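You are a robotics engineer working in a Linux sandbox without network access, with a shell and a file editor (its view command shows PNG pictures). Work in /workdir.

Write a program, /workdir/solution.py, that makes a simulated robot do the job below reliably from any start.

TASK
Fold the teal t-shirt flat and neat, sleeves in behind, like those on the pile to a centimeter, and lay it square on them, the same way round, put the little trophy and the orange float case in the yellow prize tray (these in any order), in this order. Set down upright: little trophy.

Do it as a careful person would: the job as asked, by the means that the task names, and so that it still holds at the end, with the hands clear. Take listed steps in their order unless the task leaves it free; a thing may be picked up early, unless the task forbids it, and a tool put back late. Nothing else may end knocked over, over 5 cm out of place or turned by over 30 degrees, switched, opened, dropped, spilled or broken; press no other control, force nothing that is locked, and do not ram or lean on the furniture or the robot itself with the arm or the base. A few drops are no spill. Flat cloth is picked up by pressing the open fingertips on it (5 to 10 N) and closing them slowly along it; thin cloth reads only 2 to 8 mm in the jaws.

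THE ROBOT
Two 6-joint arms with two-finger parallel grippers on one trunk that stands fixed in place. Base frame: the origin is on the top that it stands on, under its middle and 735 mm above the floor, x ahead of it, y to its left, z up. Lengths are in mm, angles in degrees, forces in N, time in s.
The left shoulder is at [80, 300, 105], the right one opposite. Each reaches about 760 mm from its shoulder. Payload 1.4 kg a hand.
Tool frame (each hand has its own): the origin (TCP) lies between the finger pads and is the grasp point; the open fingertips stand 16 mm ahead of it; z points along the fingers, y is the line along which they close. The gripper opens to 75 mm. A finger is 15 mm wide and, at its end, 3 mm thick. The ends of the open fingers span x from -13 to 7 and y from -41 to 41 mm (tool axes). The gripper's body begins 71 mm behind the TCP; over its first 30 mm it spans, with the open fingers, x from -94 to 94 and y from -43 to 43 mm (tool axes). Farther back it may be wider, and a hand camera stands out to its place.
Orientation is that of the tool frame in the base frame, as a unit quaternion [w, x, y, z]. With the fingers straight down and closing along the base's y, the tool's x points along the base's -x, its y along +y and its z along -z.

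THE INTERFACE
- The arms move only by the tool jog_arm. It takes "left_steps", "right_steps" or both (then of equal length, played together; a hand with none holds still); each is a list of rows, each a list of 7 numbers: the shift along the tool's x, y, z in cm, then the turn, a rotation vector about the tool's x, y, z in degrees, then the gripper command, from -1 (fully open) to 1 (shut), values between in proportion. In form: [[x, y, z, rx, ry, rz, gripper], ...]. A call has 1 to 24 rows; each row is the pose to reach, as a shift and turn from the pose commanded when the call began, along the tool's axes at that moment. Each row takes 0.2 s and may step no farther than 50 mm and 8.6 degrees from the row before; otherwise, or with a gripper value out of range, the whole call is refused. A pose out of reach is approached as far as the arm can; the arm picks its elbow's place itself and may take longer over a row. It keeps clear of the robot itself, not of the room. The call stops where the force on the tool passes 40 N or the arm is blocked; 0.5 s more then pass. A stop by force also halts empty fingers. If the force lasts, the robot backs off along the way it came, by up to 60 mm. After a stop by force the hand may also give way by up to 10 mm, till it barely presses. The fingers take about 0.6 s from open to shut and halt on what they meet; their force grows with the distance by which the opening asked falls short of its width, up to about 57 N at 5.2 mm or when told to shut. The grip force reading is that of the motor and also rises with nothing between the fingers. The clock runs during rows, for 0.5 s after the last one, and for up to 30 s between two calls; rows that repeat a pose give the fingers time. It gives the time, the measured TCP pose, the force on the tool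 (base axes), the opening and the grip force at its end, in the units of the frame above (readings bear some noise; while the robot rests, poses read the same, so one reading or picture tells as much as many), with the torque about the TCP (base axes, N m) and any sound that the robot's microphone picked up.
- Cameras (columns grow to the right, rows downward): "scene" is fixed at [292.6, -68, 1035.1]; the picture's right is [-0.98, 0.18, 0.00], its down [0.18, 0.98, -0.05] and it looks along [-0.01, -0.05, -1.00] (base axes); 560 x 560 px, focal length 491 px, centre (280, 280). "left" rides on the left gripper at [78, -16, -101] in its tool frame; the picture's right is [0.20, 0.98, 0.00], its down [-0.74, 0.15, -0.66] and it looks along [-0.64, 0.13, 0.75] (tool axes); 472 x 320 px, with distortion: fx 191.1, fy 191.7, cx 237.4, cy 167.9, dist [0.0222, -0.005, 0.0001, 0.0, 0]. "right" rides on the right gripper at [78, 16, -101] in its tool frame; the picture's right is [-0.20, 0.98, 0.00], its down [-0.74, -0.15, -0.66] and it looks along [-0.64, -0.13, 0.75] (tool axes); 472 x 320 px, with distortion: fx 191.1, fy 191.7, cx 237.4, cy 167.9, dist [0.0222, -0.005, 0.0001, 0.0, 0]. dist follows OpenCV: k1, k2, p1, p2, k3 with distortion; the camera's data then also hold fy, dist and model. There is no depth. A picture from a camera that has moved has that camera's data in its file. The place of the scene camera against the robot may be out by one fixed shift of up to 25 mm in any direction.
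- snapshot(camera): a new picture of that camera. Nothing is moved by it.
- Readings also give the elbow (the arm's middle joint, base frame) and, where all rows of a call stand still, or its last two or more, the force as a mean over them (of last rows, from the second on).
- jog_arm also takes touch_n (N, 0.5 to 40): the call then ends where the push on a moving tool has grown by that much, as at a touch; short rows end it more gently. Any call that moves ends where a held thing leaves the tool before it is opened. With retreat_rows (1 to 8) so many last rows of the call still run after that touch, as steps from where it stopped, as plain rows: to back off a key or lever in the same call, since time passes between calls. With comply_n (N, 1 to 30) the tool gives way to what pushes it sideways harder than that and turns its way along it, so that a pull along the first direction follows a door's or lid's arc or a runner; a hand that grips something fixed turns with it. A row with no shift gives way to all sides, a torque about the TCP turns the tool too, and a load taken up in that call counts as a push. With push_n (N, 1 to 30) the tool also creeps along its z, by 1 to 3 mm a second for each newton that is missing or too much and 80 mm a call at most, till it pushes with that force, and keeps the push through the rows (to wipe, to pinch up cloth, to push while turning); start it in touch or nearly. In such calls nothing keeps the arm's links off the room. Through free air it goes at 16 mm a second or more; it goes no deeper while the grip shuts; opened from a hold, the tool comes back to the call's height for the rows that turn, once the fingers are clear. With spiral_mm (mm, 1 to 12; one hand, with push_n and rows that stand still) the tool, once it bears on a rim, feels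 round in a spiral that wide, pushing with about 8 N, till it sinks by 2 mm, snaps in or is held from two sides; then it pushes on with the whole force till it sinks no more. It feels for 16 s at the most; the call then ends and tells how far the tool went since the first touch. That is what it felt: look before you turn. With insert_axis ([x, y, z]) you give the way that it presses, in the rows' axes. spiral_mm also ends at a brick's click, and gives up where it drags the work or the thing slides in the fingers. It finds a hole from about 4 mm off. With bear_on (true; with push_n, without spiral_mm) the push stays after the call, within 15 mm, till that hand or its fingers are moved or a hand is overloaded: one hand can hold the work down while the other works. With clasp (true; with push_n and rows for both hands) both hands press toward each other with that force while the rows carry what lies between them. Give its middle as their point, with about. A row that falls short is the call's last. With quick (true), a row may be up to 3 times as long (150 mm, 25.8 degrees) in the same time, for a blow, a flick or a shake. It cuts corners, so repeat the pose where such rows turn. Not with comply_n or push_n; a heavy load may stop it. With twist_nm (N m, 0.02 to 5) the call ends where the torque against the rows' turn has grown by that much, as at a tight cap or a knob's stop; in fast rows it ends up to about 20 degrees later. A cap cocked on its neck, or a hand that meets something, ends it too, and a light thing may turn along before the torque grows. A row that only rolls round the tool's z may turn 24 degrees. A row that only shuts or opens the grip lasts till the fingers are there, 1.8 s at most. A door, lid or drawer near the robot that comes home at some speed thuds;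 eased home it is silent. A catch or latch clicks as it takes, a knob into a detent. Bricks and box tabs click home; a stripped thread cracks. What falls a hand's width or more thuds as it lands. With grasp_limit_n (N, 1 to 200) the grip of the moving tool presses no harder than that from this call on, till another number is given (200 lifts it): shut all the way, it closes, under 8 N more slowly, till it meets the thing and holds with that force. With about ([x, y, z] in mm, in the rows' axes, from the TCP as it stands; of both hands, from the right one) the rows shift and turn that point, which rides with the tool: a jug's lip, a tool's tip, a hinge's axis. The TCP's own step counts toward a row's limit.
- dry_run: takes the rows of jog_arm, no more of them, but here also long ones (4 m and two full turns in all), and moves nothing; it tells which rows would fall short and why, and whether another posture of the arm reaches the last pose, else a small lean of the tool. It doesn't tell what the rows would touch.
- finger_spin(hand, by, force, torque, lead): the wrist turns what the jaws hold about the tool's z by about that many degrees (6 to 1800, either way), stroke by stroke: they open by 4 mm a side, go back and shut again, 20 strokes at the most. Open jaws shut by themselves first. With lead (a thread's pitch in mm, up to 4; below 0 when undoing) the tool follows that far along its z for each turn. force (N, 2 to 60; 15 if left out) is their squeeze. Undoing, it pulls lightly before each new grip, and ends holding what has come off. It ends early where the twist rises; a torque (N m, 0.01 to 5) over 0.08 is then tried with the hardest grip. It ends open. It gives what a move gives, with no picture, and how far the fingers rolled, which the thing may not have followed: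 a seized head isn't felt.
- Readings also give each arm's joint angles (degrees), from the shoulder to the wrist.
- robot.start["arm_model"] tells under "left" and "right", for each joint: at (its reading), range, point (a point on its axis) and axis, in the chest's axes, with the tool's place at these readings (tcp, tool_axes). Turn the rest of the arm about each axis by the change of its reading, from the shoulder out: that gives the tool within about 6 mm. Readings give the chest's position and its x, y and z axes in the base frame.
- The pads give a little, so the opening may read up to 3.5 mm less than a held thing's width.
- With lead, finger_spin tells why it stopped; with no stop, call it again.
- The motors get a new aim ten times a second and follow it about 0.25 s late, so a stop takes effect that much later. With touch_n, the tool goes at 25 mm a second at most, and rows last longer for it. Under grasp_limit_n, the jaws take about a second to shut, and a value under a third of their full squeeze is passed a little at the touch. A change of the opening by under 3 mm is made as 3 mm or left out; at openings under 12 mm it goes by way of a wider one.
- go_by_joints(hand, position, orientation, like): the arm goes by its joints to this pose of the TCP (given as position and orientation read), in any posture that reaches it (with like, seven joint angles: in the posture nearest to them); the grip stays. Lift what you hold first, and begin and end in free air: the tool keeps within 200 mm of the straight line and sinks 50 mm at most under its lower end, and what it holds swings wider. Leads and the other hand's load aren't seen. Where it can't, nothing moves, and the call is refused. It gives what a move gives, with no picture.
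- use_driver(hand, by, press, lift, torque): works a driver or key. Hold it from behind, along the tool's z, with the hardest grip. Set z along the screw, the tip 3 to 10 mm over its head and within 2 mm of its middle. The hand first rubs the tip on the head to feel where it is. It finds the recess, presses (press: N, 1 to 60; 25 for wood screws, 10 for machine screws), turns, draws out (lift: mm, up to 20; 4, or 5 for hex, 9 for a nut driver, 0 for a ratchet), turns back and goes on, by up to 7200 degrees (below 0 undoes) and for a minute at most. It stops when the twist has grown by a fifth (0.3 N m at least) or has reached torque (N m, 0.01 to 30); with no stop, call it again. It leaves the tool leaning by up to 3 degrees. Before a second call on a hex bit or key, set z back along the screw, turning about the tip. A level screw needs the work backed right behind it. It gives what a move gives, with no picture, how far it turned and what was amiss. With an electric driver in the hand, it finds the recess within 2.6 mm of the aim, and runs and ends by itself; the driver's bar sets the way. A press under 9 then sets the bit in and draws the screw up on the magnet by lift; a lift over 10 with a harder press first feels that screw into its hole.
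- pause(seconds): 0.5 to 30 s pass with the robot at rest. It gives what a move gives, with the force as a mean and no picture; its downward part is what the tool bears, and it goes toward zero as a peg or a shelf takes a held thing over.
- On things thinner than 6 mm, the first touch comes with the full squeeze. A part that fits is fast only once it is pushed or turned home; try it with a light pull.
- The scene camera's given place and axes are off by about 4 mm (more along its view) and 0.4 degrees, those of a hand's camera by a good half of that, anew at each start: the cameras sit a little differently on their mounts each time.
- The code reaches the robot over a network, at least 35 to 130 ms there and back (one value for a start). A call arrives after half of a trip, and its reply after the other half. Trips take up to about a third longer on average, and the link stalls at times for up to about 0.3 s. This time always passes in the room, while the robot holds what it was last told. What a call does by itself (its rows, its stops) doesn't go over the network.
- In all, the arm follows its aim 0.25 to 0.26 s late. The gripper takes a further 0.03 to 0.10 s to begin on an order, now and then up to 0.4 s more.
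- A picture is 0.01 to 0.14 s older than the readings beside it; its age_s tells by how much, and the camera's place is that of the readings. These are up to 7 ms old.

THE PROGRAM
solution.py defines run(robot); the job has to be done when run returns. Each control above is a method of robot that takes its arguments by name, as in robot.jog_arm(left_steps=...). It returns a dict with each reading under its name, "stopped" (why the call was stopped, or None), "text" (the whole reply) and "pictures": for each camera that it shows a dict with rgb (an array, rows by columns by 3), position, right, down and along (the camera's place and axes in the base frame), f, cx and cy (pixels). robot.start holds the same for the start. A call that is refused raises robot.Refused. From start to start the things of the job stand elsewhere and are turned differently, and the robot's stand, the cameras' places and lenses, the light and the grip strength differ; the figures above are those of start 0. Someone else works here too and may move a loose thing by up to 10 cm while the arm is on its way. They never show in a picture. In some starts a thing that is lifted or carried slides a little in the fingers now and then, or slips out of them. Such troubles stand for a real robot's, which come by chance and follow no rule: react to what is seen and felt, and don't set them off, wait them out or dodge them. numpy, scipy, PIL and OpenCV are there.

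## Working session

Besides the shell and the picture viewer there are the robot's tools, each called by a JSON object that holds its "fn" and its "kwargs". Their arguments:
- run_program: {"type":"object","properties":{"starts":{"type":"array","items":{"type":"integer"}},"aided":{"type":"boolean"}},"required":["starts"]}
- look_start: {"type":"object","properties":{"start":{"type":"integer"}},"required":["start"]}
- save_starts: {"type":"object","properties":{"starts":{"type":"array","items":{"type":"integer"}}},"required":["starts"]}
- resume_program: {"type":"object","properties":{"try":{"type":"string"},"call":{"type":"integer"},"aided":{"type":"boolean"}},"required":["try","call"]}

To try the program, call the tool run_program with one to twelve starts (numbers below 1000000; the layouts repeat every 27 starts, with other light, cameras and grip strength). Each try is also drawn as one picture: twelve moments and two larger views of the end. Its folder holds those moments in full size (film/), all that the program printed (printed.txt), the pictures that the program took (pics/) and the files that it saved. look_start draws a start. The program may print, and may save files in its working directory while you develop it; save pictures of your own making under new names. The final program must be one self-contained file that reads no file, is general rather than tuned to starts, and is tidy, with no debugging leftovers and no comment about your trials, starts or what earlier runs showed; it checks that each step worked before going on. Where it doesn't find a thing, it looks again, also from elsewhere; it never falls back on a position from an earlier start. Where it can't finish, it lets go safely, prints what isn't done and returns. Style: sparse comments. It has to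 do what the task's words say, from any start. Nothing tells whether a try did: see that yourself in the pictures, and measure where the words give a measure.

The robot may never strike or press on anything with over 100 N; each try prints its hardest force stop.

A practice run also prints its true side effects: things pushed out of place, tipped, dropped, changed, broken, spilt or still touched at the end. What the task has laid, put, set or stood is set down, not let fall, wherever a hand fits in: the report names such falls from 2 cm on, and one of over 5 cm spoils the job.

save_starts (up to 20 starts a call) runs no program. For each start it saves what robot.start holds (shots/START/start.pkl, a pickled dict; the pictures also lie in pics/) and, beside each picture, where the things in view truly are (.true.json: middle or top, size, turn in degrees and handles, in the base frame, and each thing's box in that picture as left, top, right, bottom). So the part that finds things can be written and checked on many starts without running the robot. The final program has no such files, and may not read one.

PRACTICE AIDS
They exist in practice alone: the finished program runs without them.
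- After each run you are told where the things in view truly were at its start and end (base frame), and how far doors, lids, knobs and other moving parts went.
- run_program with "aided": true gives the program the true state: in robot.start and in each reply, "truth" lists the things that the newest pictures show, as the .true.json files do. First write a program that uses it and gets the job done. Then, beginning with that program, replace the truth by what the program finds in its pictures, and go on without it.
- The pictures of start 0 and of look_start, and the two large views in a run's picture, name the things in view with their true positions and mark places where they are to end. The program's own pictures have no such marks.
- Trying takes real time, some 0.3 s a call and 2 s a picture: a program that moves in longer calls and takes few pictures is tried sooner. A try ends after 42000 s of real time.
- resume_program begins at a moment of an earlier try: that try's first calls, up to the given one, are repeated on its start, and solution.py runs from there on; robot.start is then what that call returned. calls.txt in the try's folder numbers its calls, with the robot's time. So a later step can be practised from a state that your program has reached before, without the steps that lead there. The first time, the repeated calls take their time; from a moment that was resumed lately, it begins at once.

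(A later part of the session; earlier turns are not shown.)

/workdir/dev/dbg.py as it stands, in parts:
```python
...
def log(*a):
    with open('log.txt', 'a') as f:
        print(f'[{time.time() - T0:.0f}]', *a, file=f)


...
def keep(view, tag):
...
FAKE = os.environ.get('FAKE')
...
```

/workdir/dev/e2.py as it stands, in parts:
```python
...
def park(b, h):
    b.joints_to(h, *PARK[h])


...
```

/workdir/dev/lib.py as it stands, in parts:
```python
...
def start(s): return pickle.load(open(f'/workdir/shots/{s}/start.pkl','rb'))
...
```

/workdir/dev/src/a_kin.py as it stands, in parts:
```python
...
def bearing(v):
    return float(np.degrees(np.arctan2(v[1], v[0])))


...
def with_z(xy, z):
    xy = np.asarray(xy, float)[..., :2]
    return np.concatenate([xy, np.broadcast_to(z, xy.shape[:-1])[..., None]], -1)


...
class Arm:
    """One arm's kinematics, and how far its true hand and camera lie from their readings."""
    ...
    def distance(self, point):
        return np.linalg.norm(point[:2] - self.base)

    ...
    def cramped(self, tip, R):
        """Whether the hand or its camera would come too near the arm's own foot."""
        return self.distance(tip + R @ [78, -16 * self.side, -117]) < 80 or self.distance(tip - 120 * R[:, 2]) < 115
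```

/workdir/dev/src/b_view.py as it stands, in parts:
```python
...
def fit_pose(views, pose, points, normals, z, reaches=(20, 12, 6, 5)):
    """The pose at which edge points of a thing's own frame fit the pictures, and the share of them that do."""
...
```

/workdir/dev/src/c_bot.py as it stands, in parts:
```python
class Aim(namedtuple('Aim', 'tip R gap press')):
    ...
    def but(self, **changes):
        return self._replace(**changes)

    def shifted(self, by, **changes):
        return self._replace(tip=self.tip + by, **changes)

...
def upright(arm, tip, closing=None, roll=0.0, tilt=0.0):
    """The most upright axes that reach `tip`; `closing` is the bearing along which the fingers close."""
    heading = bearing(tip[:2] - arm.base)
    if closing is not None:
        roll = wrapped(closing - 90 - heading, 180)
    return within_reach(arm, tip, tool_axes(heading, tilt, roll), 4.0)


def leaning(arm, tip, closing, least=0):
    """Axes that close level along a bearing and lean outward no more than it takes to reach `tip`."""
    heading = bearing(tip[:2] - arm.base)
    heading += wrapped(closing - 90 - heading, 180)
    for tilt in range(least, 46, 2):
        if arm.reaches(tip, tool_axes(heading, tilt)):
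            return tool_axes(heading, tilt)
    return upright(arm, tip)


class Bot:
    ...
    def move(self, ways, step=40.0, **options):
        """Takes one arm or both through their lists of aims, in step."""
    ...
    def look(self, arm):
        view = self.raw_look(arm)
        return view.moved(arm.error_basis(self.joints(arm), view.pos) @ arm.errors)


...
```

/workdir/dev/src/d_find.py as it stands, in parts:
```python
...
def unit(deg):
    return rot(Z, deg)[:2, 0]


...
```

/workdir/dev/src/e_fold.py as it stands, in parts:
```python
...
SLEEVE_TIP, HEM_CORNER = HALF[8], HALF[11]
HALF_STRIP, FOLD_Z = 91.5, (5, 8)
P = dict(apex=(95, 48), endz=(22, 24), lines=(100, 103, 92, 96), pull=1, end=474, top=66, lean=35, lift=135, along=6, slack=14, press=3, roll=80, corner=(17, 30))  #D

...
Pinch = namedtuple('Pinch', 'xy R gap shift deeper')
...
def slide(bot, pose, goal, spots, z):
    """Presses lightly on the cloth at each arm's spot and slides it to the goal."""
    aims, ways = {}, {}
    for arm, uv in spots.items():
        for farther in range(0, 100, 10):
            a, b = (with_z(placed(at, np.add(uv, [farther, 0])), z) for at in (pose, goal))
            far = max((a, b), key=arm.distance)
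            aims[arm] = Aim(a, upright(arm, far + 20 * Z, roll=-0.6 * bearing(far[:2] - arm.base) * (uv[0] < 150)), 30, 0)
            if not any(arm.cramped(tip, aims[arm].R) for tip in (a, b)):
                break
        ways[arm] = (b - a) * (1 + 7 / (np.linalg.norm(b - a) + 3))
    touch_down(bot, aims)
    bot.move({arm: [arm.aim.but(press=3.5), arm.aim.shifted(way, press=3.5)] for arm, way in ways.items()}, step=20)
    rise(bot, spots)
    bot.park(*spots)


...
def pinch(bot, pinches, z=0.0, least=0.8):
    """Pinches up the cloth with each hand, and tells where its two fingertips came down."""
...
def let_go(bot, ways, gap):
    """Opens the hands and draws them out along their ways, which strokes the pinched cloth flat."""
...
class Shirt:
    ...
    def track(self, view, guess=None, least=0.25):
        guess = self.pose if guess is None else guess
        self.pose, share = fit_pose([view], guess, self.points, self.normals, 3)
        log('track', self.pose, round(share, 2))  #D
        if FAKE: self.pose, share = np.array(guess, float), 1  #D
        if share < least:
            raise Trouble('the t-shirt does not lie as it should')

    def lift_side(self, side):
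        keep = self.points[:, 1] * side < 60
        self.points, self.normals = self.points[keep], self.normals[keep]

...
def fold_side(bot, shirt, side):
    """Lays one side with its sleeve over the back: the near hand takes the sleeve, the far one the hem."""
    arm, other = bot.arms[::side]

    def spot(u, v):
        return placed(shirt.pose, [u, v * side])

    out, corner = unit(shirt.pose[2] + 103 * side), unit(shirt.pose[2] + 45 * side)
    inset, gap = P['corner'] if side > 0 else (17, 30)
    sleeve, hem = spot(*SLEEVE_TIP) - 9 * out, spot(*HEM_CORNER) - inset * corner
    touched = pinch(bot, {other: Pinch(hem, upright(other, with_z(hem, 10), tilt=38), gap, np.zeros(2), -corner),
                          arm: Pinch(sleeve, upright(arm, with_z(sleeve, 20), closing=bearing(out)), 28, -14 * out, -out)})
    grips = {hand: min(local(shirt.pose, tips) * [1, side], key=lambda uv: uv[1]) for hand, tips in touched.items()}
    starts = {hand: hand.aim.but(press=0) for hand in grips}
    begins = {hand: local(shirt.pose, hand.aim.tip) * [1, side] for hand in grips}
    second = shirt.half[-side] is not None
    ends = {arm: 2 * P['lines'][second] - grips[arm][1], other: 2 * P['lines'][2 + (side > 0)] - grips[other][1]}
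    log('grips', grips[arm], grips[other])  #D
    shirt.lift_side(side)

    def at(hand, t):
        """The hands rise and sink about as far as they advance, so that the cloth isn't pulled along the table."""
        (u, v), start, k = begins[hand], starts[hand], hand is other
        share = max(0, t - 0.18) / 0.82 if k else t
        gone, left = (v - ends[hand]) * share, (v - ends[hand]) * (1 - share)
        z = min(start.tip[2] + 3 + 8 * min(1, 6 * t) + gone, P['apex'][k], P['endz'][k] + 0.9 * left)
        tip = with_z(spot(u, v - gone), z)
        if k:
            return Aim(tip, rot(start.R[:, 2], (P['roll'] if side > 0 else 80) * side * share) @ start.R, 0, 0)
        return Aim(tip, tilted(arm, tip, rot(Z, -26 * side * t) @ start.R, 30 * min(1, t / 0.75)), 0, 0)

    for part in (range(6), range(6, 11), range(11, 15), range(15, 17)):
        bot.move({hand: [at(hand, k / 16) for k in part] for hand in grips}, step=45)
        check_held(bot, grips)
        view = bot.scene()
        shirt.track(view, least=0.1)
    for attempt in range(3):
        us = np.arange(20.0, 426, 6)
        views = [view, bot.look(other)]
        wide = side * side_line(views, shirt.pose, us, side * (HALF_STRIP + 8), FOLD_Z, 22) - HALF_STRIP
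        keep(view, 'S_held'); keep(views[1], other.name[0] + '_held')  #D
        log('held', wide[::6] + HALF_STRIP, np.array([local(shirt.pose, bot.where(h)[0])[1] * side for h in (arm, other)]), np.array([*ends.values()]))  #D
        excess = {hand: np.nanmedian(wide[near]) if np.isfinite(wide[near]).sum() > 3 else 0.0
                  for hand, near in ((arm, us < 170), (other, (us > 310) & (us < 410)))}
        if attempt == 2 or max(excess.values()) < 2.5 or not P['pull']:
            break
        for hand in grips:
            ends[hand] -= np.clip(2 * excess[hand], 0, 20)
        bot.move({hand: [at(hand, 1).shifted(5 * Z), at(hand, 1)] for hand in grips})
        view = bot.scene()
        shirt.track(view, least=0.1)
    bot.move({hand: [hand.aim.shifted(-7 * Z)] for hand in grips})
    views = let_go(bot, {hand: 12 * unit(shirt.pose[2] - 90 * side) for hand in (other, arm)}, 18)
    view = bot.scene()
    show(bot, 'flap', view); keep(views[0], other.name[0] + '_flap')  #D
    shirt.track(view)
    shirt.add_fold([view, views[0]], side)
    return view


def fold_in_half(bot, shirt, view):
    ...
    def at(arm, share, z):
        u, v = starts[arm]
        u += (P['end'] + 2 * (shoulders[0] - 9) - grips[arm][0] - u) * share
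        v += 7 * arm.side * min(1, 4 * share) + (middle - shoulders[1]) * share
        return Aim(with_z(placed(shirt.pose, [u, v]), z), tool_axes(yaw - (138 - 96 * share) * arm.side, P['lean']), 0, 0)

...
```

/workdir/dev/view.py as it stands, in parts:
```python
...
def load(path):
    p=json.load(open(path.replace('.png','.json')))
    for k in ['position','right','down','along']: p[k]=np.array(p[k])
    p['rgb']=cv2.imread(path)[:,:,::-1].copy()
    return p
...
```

```bash
cd /workdir; python3 - <<'E'
import re
p='dev/src/e_fold.py'; s=open(p).read()
s=s.replace("""P = dict(apex=(95, 48), endz=(22, 24), lines=(100, 103, 92, 96), pull=1, end=474, top=66, lean=35, lift=135, along=6, slack=14, press=3, roll=80, corner=(17, 30))  #D""",
"""P = dict(apex=(95, 48), endz=(22, 24), lines=(97, 103, 87, 92), pull=0, end=474, top=66, lean=35, bias=3, back=0,  #D
         hem={1: ((12, 12), 30, None, 0, 80), -1: ((12, 12), 30, None, 0, 80)}, stroke=((30, 10, 18), (12, 15, 18)), hemway=90)  #D""")
s=s.replace("""    out, corner = unit(shirt.pose[2] + 103 * side), unit(shirt.pose[2] + 45 * side)
    inset, gap = P['corner'] if side > 0 else (17, 30)
    sleeve, hem = spot(*SLEEVE_TIP) - 9 * out, spot(*HEM_CORNER) - inset * corner
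    touched = pinch(bot, {other: Pinch(hem, upright(other, with_z(hem, 10), tilt=38), gap, np.zeros(2), -corner),
""","""    out, corner = unit(shirt.pose[2] + 103 * side), unit(shirt.pose[2] + 45 * side)
    inset, gap, closing, shift, roll = P['hem'][side]
    sleeve, hem = spot(*SLEEVE_TIP) - 9 * out, spot(*(HEM_CORNER - inset))
    R = upright(other, with_z(hem, 10), tilt=38) if closing is None else leaning(other, with_z(hem, 10), shirt.pose[2] + closing * side, 38)
    touched = pinch(bot, {other: Pinch(hem, R, gap, -shift * unit(shirt.pose[2] + (closing or 0) * side), -corner),
""")
s=s.replace("tip = with_z(spot(u, v - gone), z)","tip = with_z(spot(u - (0 if k else P['back']) * t, v - gone), z)")
s=s.replace("(P['roll'] if side > 0 else 80) * side * share","roll * side * share")
s=s.replace("shirt.track(view, least=0.1)","shirt.follow(view)")
s=s.replace("""    def lift_side(self, side):""","""    def follow(self, view):
        \"\"\"Like track, but the arms may hide the cloth for the moment.\"\"\"
        pose, share = fit_pose([view], self.pose, self.points, self.normals, 3)
        log('track', pose, round(share, 2))  #D
        if share > 0.12 and not FAKE:
            self.pose = pose

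    def lift_side(self, side):""")
s=s.replace("""    bot.move({hand: [hand.aim.shifted(-7 * Z)] for hand in grips})
    views = let_go(bot, {hand: 12 * unit(shirt.pose[2] - 90 * side) for hand in (other, arm)}, 18)
""","""    ways = {}
    for hand, (length, z, gap), way in zip((arm, other), P['stroke'], (90, P['hemway'])):
        low, way = hand.aim.but(tip=with_z(hand.aim.tip, z + 4 * (second and hand is arm))), with_z(length * unit(shirt.pose[2] - way * side), 0)
        ways[hand] = [low, low.but(gap=gap), low.but(gap=gap), low.shifted(way / 2, gap=gap), low.shifted(way + 2 * Z, gap=gap), low.shifted(way + 20 * Z, gap=gap), low.shifted(way + 60 * Z, gap=gap)]
    bot.move(ways)
    views = [bot.look(other)]
    keep(bot.look(arm), arm.name[0] + '_cuff')  #D
    bot.park(*ways)
""")
s=s.replace("(middle - shoulders[1]) * share","(middle + P['bias'] - shoulders[1]) * share")
open(p,'w').write(s)
p='dev/src/a_kin.py'; s=open(p).read()
s=s.replace("self.distance(tip + R @ [78, -16 * self.side, -117]) < 80","self.distance(tip + R @ [100, -16 * self.side, -117]) < 74")
s=s.replace("for tilt in range(least, 46, 2):","for tilt in range(least, 56, 2):")
open(p,'w').write(s)
E
cat > /tmp/h.py <<'E'
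import pickle,numpy as np
exec(open('/workdir/dev/src/a_kin.py').read())
st=pickle.load(open('shots/12/start.pkl','rb')); a=Arm(st,'right')
for xy in ((500,100),(512,90)):
  for c in (90,100,110,120,132,150,160,170,180):
    R=leaning(a,with_z(xy,10),c,30); print(c,round(np.degrees(np.arccos(-R[2,2]))),round(bearing(R[:2,1])),end=' | ')
  print()
E
python3 /tmp/h.py; grep -nE "^\[[0-9]+\] (goal|track|gaps)" runs/025_start12/log.txt | head -3; grep -B3 -m1 "] track" runs/025_start12/log.txt | cut -c1-80; sed -n '60,80p' runs/025_start12/calls.txt | tr '\n' ';'
```

```text
44:[92] goal [ 85. -65.   0.] 5.636330446093521
59:[233] track [ 85.6 -65.4  -0.5] 0.99
70:[325] gaps [2.2, 1.8]
[223]  t=51.5 r aim=[ 130.1 -185.4   56.3] d=[ 0.3 -1.9 -2. ] dr=[-0.2 -0.2  0.3
[227]  t=53.6 l aim=[185. 485. 205.] d=[-0.6  2.6 -2. ] dr=[0.2 0.3 0.7] F=[ 1.7
[232]  t=55.6 r aim=[ 185. -485.  205.] d=[ 1.3 -1.3 -1.6] dr=[-0.1 -0.1 -0. ] F
[233] track [ 85.6 -65.4  -0.5] 0.99
60 46.8 s jog_arm;61 47.5 s jog_arm;62 48.5 s jog_arm;63 50.3 s jog_arm;64 51.5 s jog_arm;65 53.6 s go_by_joints;66 55.6 s go_by_joints;67 55.6 s snapshot;68 57.6 s go_by_joints;69 59.3 s go_by_joints;70 60.1 s jog_arm;71 60.9 s jog_arm;72 62.1 s jog_arm;73 63.9 s jog_arm;74 65.8 s jog_arm;75 65.8 s snapshot;76 67.5 s jog_arm;77 67.6 s snapshot;78 69.1 s jog_arm;79 69.1 s snapshot;80 70.2 s jog_arm;Traceback (most recent call last):
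  File "/tmp/h.py", line 6, in <module>
    R=leaning(a,with_z(xy,10),c,30); print(c,round(np.degrees(np.arccos(-R[2,2]))),round(bearing(R[:2,1])),end=' | ')
      ^^^^^^^
NameError: name 'leaning' is not defined. Did you mean: 'bearing'?
```

```bash
cd /workdir; ls; ls dev dev/src 2>/dev/null; wc -l src/* dev/src/* 2>/dev/null; cat dev/build.py
```

```text
dev
pics
runs
shots
solution.py
start0
dev:
base.py
build.py
cal0.py
co.py
d_find_old.txt
dbg.py
e1.py
e10.py
e11.py
e12.py
e13.py
e14.py
e15.py
e16.py
e17.py
e18.py
e19.py
e2.py
e20.py
e21.py
e3.py
e4.py
e5.py
e6.py
e7.py
e8.py
e9.py
fake.py
kin.py
lib.py
m0.png
m1.png
m2.png
mont.py
mot.py
o.png
o2.png
pl.py
pnp.pkl
pv.py
sh.py
src
t1.py
t10.py
t2.py
t3.py
t4.py
t5.py
t6.py
t7.py
t8.py
t9.py
tmpl.py
tr.py
view.py
vis.py
vw.py
x.sh
y.sh
zz.py

dev/src:
a_kin.py
b_view.py
c_bot.py
d_find.py
e_fold.py
f_stack.py
g_main.py
  171 dev/src/a_kin.py
  248 dev/src/b_view.py
  210 dev/src/c_bot.py
  219 dev/src/d_find.py
  263 dev/src/e_fold.py
  122 dev/src/f_stack.py
  197 dev/src/g_main.py
 1430 total
import os, sys, pickle, glob, re
# build.py final | build.py [experiment.py] start:variant ...
src=''.join(open(f).read() for f in sorted(glob.glob('/workdir/dev/src/*.py')))
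args=sys.argv[1:]
if args==['final']:
    src=''.join(l for l in src.splitlines(True) if not l.rstrip().endswith('#D'))
    src=re.sub(r'\n{4,}','\n\n\n',src)
else:
    exp=open(args.pop(0)).read() if args and args[0].endswith('.py') else ''
    table={}
    for a in args:
        s,v=a.split(':',1)
        st=pickle.load(open(f'/workdir/shots/{s}/start.pkl','rb'))
        k=round(float(st['pictures']['scene']['f']),1); assert k not in table
        table[k]=v
    src+=open('/workdir/dev/dbg.py').read()+f'\nVAR={table}\nBUILT={max(int(d[:3]) for d in os.listdir("/workdir/runs"))}\n'+exp
compile(src,'solution.py','exec')
open('/workdir/solution.py','w').write(src)
```

```bash
cd /workdir/dev; cat src/a_kin.py src/b_view.py
```

```text
import copy
from collections import namedtuple

import cv2
import numpy as np
from scipy.ndimage import map_coordinates
from scipy.optimize import least_squares
from scipy.spatial.transform import Rotation
from scipy.stats import theilslopes

X, Y, Z = np.eye(3)
FINGERS_DOWN = np.diag([-1.0, 1.0, -1.0])
TIP = np.array([0.0, 0.0, 16.0])
# Hulls in the tool frame: a shut finger, the gripper's body and its camera.
FINGER = np.array([(x, y, z) for xs, ys, z in (((-9, 9), (-3, 6), 19), ((-34, 16), (-2, 26), -50)) for x in xs for y in ys], float)
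HAND = [np.array([(x, y, z) for x in xs for y in ys for z in zs], float)
        for xs, ys, zs in (((-48, 48), (-58, 58), (-175, -50)), ((40, 102), (-36, 36), (-135, -75)))]


class Trouble(Exception):
    """A step that could not be done."""


def rot(axis, deg):
    x, y, z = axis
    K = np.array([[0, -z, y], [z, 0, -x], [-y, x, 0]])
    a = np.radians(deg)
    return np.eye(3) + np.sin(a) * K + (1 - np.cos(a)) * K @ K


def turn(vector):
    angle = np.linalg.norm(vector)
    return rot(vector / angle, angle) if angle > 1e-9 else np.eye(3)


def turn_vector(R):
    return np.degrees(Rotation.from_matrix(R).as_rotvec())


def tool_axes(heading, tilt=0.0, roll=0.0):
    """Fingers down, rolled about the vertical, then leaning by `tilt` toward `heading`."""
    return rot(Z, heading) @ rot(Y, -tilt) @ rot(Z, roll) @ FINGERS_DOWN


def from_quat(q):
    return Rotation.from_quat([q[1], q[2], q[3], q[0]]).as_matrix()


def to_quat(R):
    x, y, z, w = Rotation.from_matrix(R).as_quat()
    return [float(w), float(x), float(y), float(z)]


def bearing(v):
    return float(np.degrees(np.arctan2(v[1], v[0])))


def wrapped(deg, period=360.0):
    return (deg + period / 2) % period - period / 2


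def with_z(xy, z):
    xy = np.asarray(xy, float)[..., :2]
    return np.concatenate([xy, np.broadcast_to(z, xy.shape[:-1])[..., None]], -1)


def placed(pose, uv):
    """Points of a flat thing's own frame in the base frame; pose is (x, y, yaw)."""
    return np.asarray(uv, float) @ rot(Z, pose[2])[:2, :2].T + pose[:2]


def local(pose, xy):
    return (np.asarray(xy, float)[..., :2] - pose[:2]) @ rot(Z, pose[2])[:2, :2]


class Arm:
    """One arm's kinematics, and how far its true hand and camera lie from their readings."""

    JOINTS = [0, 1, 3, 4, 5, 6]
    STIFFNESS = np.array([80, 80, 80, 20, 15, 15])
    MASSES = [1.47, 0.98, 0.47, 0.4, 0.7]
    # Spread of the errors: joint offsets, sag per N m, the arm's stand, the camera's mount.
    SPREAD = np.r_[1, 1, 1.2, 3, 3, 3, 0.01, 0.08, 0.1, 0.25, 0.25, 0.3, [2.5] * 3, [0.35] * 3, [2.0] * 3, [0.25] * 3]
    USUAL = np.r_[[0] * 7, 0.03, 0.03, 0.4, 0.5, [0] * 13]

    def __init__(self, start, name):
        model, chest = start['arm_model'][name], np.array(start['chest position'])
        self.name = name
        self.side = 1 if name == 'left' else -1
        self.at = np.array(model['at'])[self.JOINTS]
        self.range = np.array(model['range'])[self.JOINTS]
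        self.points = np.array(model['point'])[self.JOINTS] + chest
        axes = np.array(model['axis'])[self.JOINTS]
        self.axes = axes / np.linalg.norm(axes, axis=1)[:, None]
        self.tcp = np.array(model['tcp']) + chest
        self.R = Rotation.from_matrix(np.array(model['tool_axes']).T).as_matrix()
        self.base = self.points[0, :2]
        self.errors = self.USUAL.copy()

    def distance(self, point):
        return np.linalg.norm(point[:2] - self.base)

    def forward(self, q):
        R, t = np.eye(3), np.zeros(3)
        points, axes = [], []
        for p, a, d in zip(self.points, self.axes, q - self.at):
            points.append(R @ p + t)
            axes.append(R @ a)
            Q = rot(a, d)
            t = R @ (p - Q @ p) + t
            R = R @ Q
        return R @ self.tcp + t, R @ self.R, np.array(points), np.array(axes)

    def inverse(self, p, R, q=None, margin=0.0):
        """Joint angles for a TCP pose, and whether they reach it."""
        if q is None:
            heading = bearing(p[:2] - self.base)
            roll = wrapped(bearing(R[:2, 1]) - 90 - heading)
            q = np.array([heading * self.axes[0, 2], 45, 75, 50, 90, np.clip(roll * self.side, -110, 110)])
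        for _ in range(50):
            pc, Rc, points, axes = self.forward(q)
            miss = np.r_[p - pc, 3.5 * turn_vector(R @ Rc.T)]
            if np.linalg.norm(miss) < 0.1:
                return q, True
            J = np.vstack([np.radians(np.cross(axes, pc - points).T), 3.5 * axes.T])
            step = J.T @ np.linalg.solve(J @ J.T + 0.02 * np.eye(6), miss)
            step *= min(1, 20 / np.abs(step).max())
            moved = np.clip(q + step, self.range[:, 0] + margin, self.range[:, 1] - margin)
            if np.abs(moved - q).max() < 0.003:
                break
            q = moved
        return q, False

    def error_basis(self, q, point):
        """How each error shifts (mm) and turns (degrees) a point that rides on the tool."""
        tcp, R, points, axes = self.forward(q)
        centres = np.array([(points[1] + points[2]) / 2, (points[2] + points[3]) / 2, points[4], points[5],
                            tcp - R @ [35, 0, 95]])
        weights = np.outer(self.MASSES, [0, 0, -9.81e-3])
        torque = np.array([np.cross(centres[k:] - points[j], weights[k:]).sum(0) @ axes[j]
                           for j, k in enumerate([0, 0, 1, 2, 3, 4])])
        J = np.vstack([np.radians(np.cross(axes, point - points).T), axes.T])
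        stand = np.eye(6)
        stand[:3, 3:] = np.radians(np.cross(np.eye(3), point - points[0]).T)
        return np.hstack([J, J * torque, stand, np.kron(np.eye(2), R)])

    def tool_error(self, q, tcp):
        return self.error_basis(q, tcp)[:, :18] @ self.errors[:18]

    def command_for(self, tip, R, q=None, margin=2.0, press=0.0):
        """The pose to ask for, and its joint angles, so that the fingertips truly get to (tip, R) and press down there."""
        true = tip - R @ TIP
        q, _ = self.inverse(true, R, q)
        e = self.tool_error(q, true)
        p, Rc = true - e[:3], turn(-e[3:]) @ R
        q, reached = self.inverse(p, Rc, q, margin)
        if reached and press:
            _, _, points, axes = self.forward(q)
            q = q - np.degrees(press * np.cross(axes, tip - points)[:, 2] / 1000 / self.STIFFNESS)
            q = np.clip(q, self.range[:, 0] + 0.5, self.range[:, 1] - 0.5)
            p, Rc, _, _ = self.forward(q)
        return (p, Rc, q) if reached else None

    def reaches(self, tip, R, margin=4.0, bend=52.0):
        """A nearly straight elbow follows badly, so it has to keep some bend."""
        asked = self.command_for(np.asarray(tip, float), R, margin=margin)
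        return asked is not None and asked[2][2] >= bend

    def cramped(self, tip, R):
        """Whether the hand or its camera would come too near the arm's own foot."""
        return self.distance(tip + R @ [100, -16 * self.side, -117]) < 74 or self.distance(tip - 120 * R[:, 2]) < 115


# Half of the open shirt's outline: (along from the neck, across from the middle).
HALF = np.array([(0, 0), (-1.5, 21), (-6.5, 40), (-16.5, 53.7), (-5.3, 65), (25, 140.6), (54, 198.5),
                 (87.3, 252.3), (97.5, 260.2), (187.3, 204.3), (169.5, 166.8), (436, 166.5)])
OUTLINE = np.vstack([HALF, HALF[:0:-1] * [1, -1]])
PLATE_HOLES = np.array([(40, 210), (80, 210), (40, 250), (80, 250)], float)
CLOTH_Z = 2.0


class View:
    """A picture with its camera."""

    def __init__(self, pic):
        self.rgb = pic['rgb']
        self.pos = np.array(pic['position'], float)
        self.R = Rotation.from_matrix(np.array([pic['right'], pic['down'], pic['along']]).T).as_matrix()
        self.f = np.array([pic['f'], pic.get('fy', pic['f'])])
        self.c = np.array([pic['cx'], pic['cy']]) - 0.5
        self.k = pic['dist'][:2] if 'dist' in pic else (0.0, 0.0)
        f = self.rgb.astype(np.float32)
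        self.light = f.max(-1)
        self.teal = (np.minimum(f[..., 1], 1.1 * f[..., 2]) - f[..., 0]) / (self.light + 12)
        self.free = np.ones(self.light.shape, np.float32)

    def moved(self, d):
        view = copy.copy(self)
        view.pos = self.pos + d[:3]
        view.R = turn(d[3:]) @ self.R
        return view

    def project(self, points):
        Q = (np.asarray(points, float) - self.pos) @ self.R
        xy = Q[..., :2] / np.maximum(Q[..., 2:], 1e-3)
        r2 = np.minimum((xy ** 2).sum(-1, keepdims=True), 4)
        return self.c + self.f * xy * (1 + self.k[0] * r2 + self.k[1] * r2 ** 2)

    def rays(self, uv):
        xy = xd = (np.asarray(uv, float) - self.c) / self.f
        for _ in range(4):
            r2 = (xy ** 2).sum(-1, keepdims=True)
            xy = xd / (1 + self.k[0] * r2 + self.k[1] * r2 ** 2)
        return np.concatenate([xy, np.ones_like(xy[..., :1])], -1) @ self.R.T

    def ground(self, uv, z):
        d = self.rays(uv)
        return self.pos + d * ((z - self.pos[2]) / np.minimum(d[..., 2], -1e-3))[..., None]

    def sees(self, uv):
        h, w = self.light.shape
        inside = (uv[..., 0] > 2) & (uv[..., 0] < w - 3) & (uv[..., 1] > 2) & (uv[..., 1] < h - 3)
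        return inside & (self.sample(self.free, uv) > 0.5)

    def hide(self, corners):
        cv2.fillConvexPoly(self.free, cv2.convexHull(np.round(self.project(corners)).astype(np.int32)), 0)

    def sample(self, img, uv):
        return map_coordinates(img, [uv[..., 1], uv[..., 0]], order=1, mode='nearest')

    def top_view(self, img, xs, ys, z, pose=np.zeros(3)):
        grid = np.stack(np.meshgrid(xs, ys, indexing='ij'), -1)
        uv = self.project(with_z(placed(pose, grid), z)).astype(np.float32)
        return cv2.remap(img, uv[..., 0], uv[..., 1], cv2.INTER_LINEAR), self.sees(uv)


def edge_points(poly, step, skip=3.0):
    """Points along a polygon, and their outward normals."""
    following = np.roll(poly, -1, 0)
    way = np.sign(np.sum(poly[:, 0] * following[:, 1] - poly[:, 1] * following[:, 0]))
    points, normals = [], []
    for a, b in zip(poly, following):
        length = np.linalg.norm(b - a)
        if length > 2 * skip + 1:
            d = (b - a) / length
            for s in np.linspace(skip, length - skip, max(2, int(length / step))):
                points.append(a + s * d)
                normals.append(way * np.array([d[1], -d[0]]))
    return np.array(points), np.array(normals)


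def outline_at(pose, poly, step):
    points, normals = edge_points(poly, step)
    return placed(pose, points), placed(np.r_[0, 0, pose[2]], normals)


def find_edges(view, points, normals, z, reach):
    """Pixels where cloth gives way to bare table, searched along the normals."""
    s = np.linspace(-reach, reach, int(4 * reach) + 1)
    uv = view.project(with_z(points[:, None] + s[:, None] * normals[:, None], np.reshape(z, (-1, 1))))
    teal, light = view.sample(view.teal, uv), view.sample(view.light, uv)
    ok = view.sees(uv).all(1)
    found = np.zeros((len(points), 2))
    for i in np.flatnonzero(ok):
        t = teal[i]
        lo, hi = np.percentile(t, [10, 90])
        level = (hi + lo) / 2
        steps = np.flatnonzero((t[:-1] >= level) & (t[1:] < level))
        ok[i] = hi > 0.22 and hi - lo > 0.2 and len(steps) > 0
        if ok[i]:
            k = steps[np.argmin(np.abs(s[steps]))]
            ok[i] = np.median(light[i, k + 1:]) > 0.62 * np.median(light[i, :k + 1])
            found[i] = uv[i, k] + (uv[i, k + 1] - uv[i, k]) * (t[k] - level) / (t[k] - t[k + 1])
    return found, ok


def find_holes(view):
    """The bolt holes of the arms' base plates: their true places and their pixels."""
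    ring = cv2.circle(np.zeros((15, 15), np.uint8), (7, 7), 7, 1, 1)
    grey = view.rgb.mean(-1).astype(np.float32)
    true, seen = [], []
    for side in (1, -1):
        holes = PLATE_HOLES * [1, side]
        xs, ys = np.arange(-10, 131.0), side * 230 + np.arange(-70, 71.0)
        top, valid = view.top_view(grey, xs, ys, 0)
        top = np.log(top + 10)
        spot = cv2.GaussianBlur(top, (0, 0), 1.5) - cv2.dilate(cv2.GaussianBlur(top, (0, 0), 1.0), ring)
        spot[cv2.erode(valid.astype(np.uint8), np.ones((15, 15))) == 0] = 0
        near = np.clip(cv2.dilate(spot, np.ones((3, 3))), 0, 0.2)
        score = near[:-40, :-40] + near[40:, :-40] + near[:-40, 40:] + near[40:, 40:]
        i, j = np.unravel_index(np.argmax(score), score.shape)
        for hole in holes if score[i, j] > 0.4 else []:
            a, b = i + int(hole[0] - 40), j + int(hole[1] - holes[:, 1].min())
            if min(a, b) >= 5 and max(a, b) <= 135 and near[a, b] > 0.08:
                patch = top[a - 5:a + 6, b - 5:b + 6]
                w = np.maximum(patch - (np.median(patch) + patch.max()) / 2, 0)
                xy = np.array([w.sum(1) @ xs[a - 5:a + 6], w.sum(0) @ ys[b - 5:b + 6]]) / w.sum()
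                true.append(hole)
                seen.append(view.project(with_z(xy, 0)))
    return np.reshape(true, (-1, 2)), np.reshape(seen, (-1, 2))


def match_outline(views, poly, z, yaws, xs, ys):
    """The pose, to a few millimetres, at which a teal outline fits the pictures best."""
    res = xs[1] - xs[0]
    vote = np.zeros((len(xs), len(ys)), np.float32)
    for view in views:
        teal, seen = view.top_view(view.teal, xs, ys, z)
        light, _ = view.top_view(view.light, xs, ys, z)
        vote += np.where(teal > 0.25, 1.0, np.where(light > 70, -1.0, 0.0)) * seen
    half = int(np.linalg.norm(poly, axis=1).max() / res) + 5
    vote = np.pad(vote, half)
    best = -np.inf, None
    for yaw in yaws:
        corners = placed(np.array([0, 0, yaw]), poly) / res + half
        mask = cv2.fillPoly(np.zeros((2 * half + 1,) * 2, np.uint8), [np.round(corners[:, ::-1]).astype(np.int32)], 1)
        rim = cv2.dilate(mask, np.ones((7, 7))) - mask
        score = cv2.matchTemplate(vote, mask.astype(np.float32) - rim, cv2.TM_CCORR) / mask.sum()
        i, j = np.unravel_index(np.argmax(score), score.shape)
        if score[i, j] > best[0]:
            best = score[i, j], np.array([xs[i], ys[j], yaw])
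    return best


def calibrate_scene(view):
    """The scene camera's error and the open shirt's pose, from the plates' holes and the shirt's outline."""
    holes, hole_px = find_holes(view)
    score, pose = match_outline([view], OUTLINE, CLOTH_Z, range(-40, 41, 2), np.arange(0, 800, 4.0), np.arange(-520, 480, 4.0))
    if score < 0.5:
        raise Trouble('the open t-shirt was not found')
    x = np.r_[np.zeros(6), pose]
    for reach in (14, 7, 6):
        found, ok = find_edges(view.moved(x[:6]), *outline_at(x[6:], OUTLINE, 8), CLOTH_Z, reach)

        def misfit(x):
            moved = view.moved(x[:6])
            points, normals = outline_at(x[6:], OUTLINE, 8)
            edge = ((moved.ground(found[ok], CLOTH_Z)[:, :2] - points[ok]) * normals[ok]).sum(1)
            return np.r_[edge / 1.5, (moved.ground(hole_px, 0)[:, :2] - holes).ravel() / 0.5, x[:3] / 14, x[3:6] / 0.35]

        x = least_squares(misfit, x, loss='soft_l1').x
    return x[:6], x[6:]


def edge_misfit(view, found, points, normals, z):
    """Pixels between found edge points and the edge as it should appear."""
    a = view.project(with_z(points, z))
    along = view.project(with_z(points + normals[:, ::-1] * [1, -1], z)) - a
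    along /= np.linalg.norm(along, axis=1)[:, None] + 1e-9
    return (found - a)[:, 0] * along[:, 1] - (found - a)[:, 1] * along[:, 0]


def calibrate_arm(arm, shots, shirt):
    """Fits the arm's errors to its camera's pictures (view, joint angles) of the open shirt."""
    points, normals = outline_at(shirt, OUTLINE, 7)
    # Each picture may also be off by itself, as the joints stick and slip.
    own = np.r_[[0.8] * 3, [0.15] * 3]
    spread = np.r_[arm.SPREAD, np.tile(own, len(shots))]
    bases = [np.hstack([arm.error_basis(q, view.pos), np.kron(np.eye(len(shots))[i], np.eye(6))])
             for i, (view, q) in enumerate(shots)]
    usual = np.r_[arm.USUAL, np.zeros(6 * len(shots))]
    x = usual.copy()
    for reach in (32, 32, 24, 16, 10, 6, 5):
        edges = [find_edges(view.moved(A @ x), points, normals, CLOTH_Z, reach) for (view, _), A in zip(shots, bases)]
        for _ in range(4):
            H, g, fitting = np.diag(spread ** -2.0), (usual - x) / spread ** 2, 0
            for (view, _), A, (found, ok) in zip(shots, bases, edges):
                miss = np.array([edge_misfit(view.moved(A @ x + d), found[ok], points[ok], normals[ok], CLOTH_Z)
                                 for d in np.vstack([np.zeros(6), 0.01 * np.eye(6)])])
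                J = (miss[1:] - miss[0]).T / 0.01 @ A
                weight = 1.5 / (1 + (miss[0] * 6 / reach) ** 2)
                H += J.T @ (weight[:, None] * J)
                g -= J.T @ (weight * miss[0])
                fitting += np.sum(np.abs(miss[0]) < 1)
            x += np.linalg.solve(H, g)
    arm.errors = x[:len(arm.SPREAD)]
    return fitting


def edge_offsets(views, points, normals, z, reach):
    """How far the cloth's edge lies outside each point; NaN where it isn't seen.

    A thick edge has two heights: its outline is the lower one from outside and the upper one from above the cloth."""
    total, weight = np.zeros((2, len(points)))
    for view in views:
        slant = ((view.pos[:2] - points) * normals).sum(1) / view.pos[2]
        height = np.where(slant > 0, np.min(z), np.max(z))
        found, ok = find_edges(view, points, normals, height, reach)
        trust = ok / (1 + (view.pos[2] / view.f[0]) ** 2 + (slant * (3 + 0.3 * np.ptp(z))) ** 2)
        total += trust * np.where(ok, ((view.ground(found, height)[:, :2] - points) * normals).sum(1), 0)
        weight += trust
    return total / np.where(weight > 0, weight, np.nan)


def fit_pose(views, pose, points, normals, z, reaches=(20, 12, 6, 5)):
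    """The pose at which edge points of a thing's own frame fit the pictures, and the share of them that do."""
    pose = np.array(pose, float)
    J = np.c_[normals, np.radians(points[:, 0] * normals[:, 1] - points[:, 1] * normals[:, 0])]
    for reach in reaches:
        at, out = placed(pose, points), placed(np.r_[0, 0, pose[2]], normals)
        off = edge_offsets(views, at, out, z, reach)
        seen = np.isfinite(off)
        d = least_squares(lambda d: np.r_[J[seen] @ d - off[seen], 0.02 * d], np.zeros(3), loss='soft_l1').x
        pose = np.r_[placed(pose, d[:2]), pose[2] + d[2]]
    return pose, np.mean(np.abs(np.nan_to_num(off, nan=99) - J @ d) < 2.5)


def side_line(views, pose, us, v, z, reach=24):
    """The v of a lengthwise edge at each u, near the given v."""
    points = placed(pose, np.c_[us, np.full(len(us), v)])
    normals = np.tile(placed(np.r_[0, 0, pose[2]], [0, np.sign(v)]), (len(us), 1))
    return v + np.sign(v) * edge_offsets(views, points, normals, z, reach)


def end_line(views, pose, u, vs, way, z, reach=24):
    """The u of a crosswise edge at each v, near the given u; `way` is the side of the bare table."""
    points = placed(pose, np.c_[np.full(len(vs), u), vs])
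    normals = np.tile(placed(np.r_[0, 0, pose[2]], [way, 0]), (len(vs), 1))
    return u + way * edge_offsets(views, points, normals, z, reach)
```

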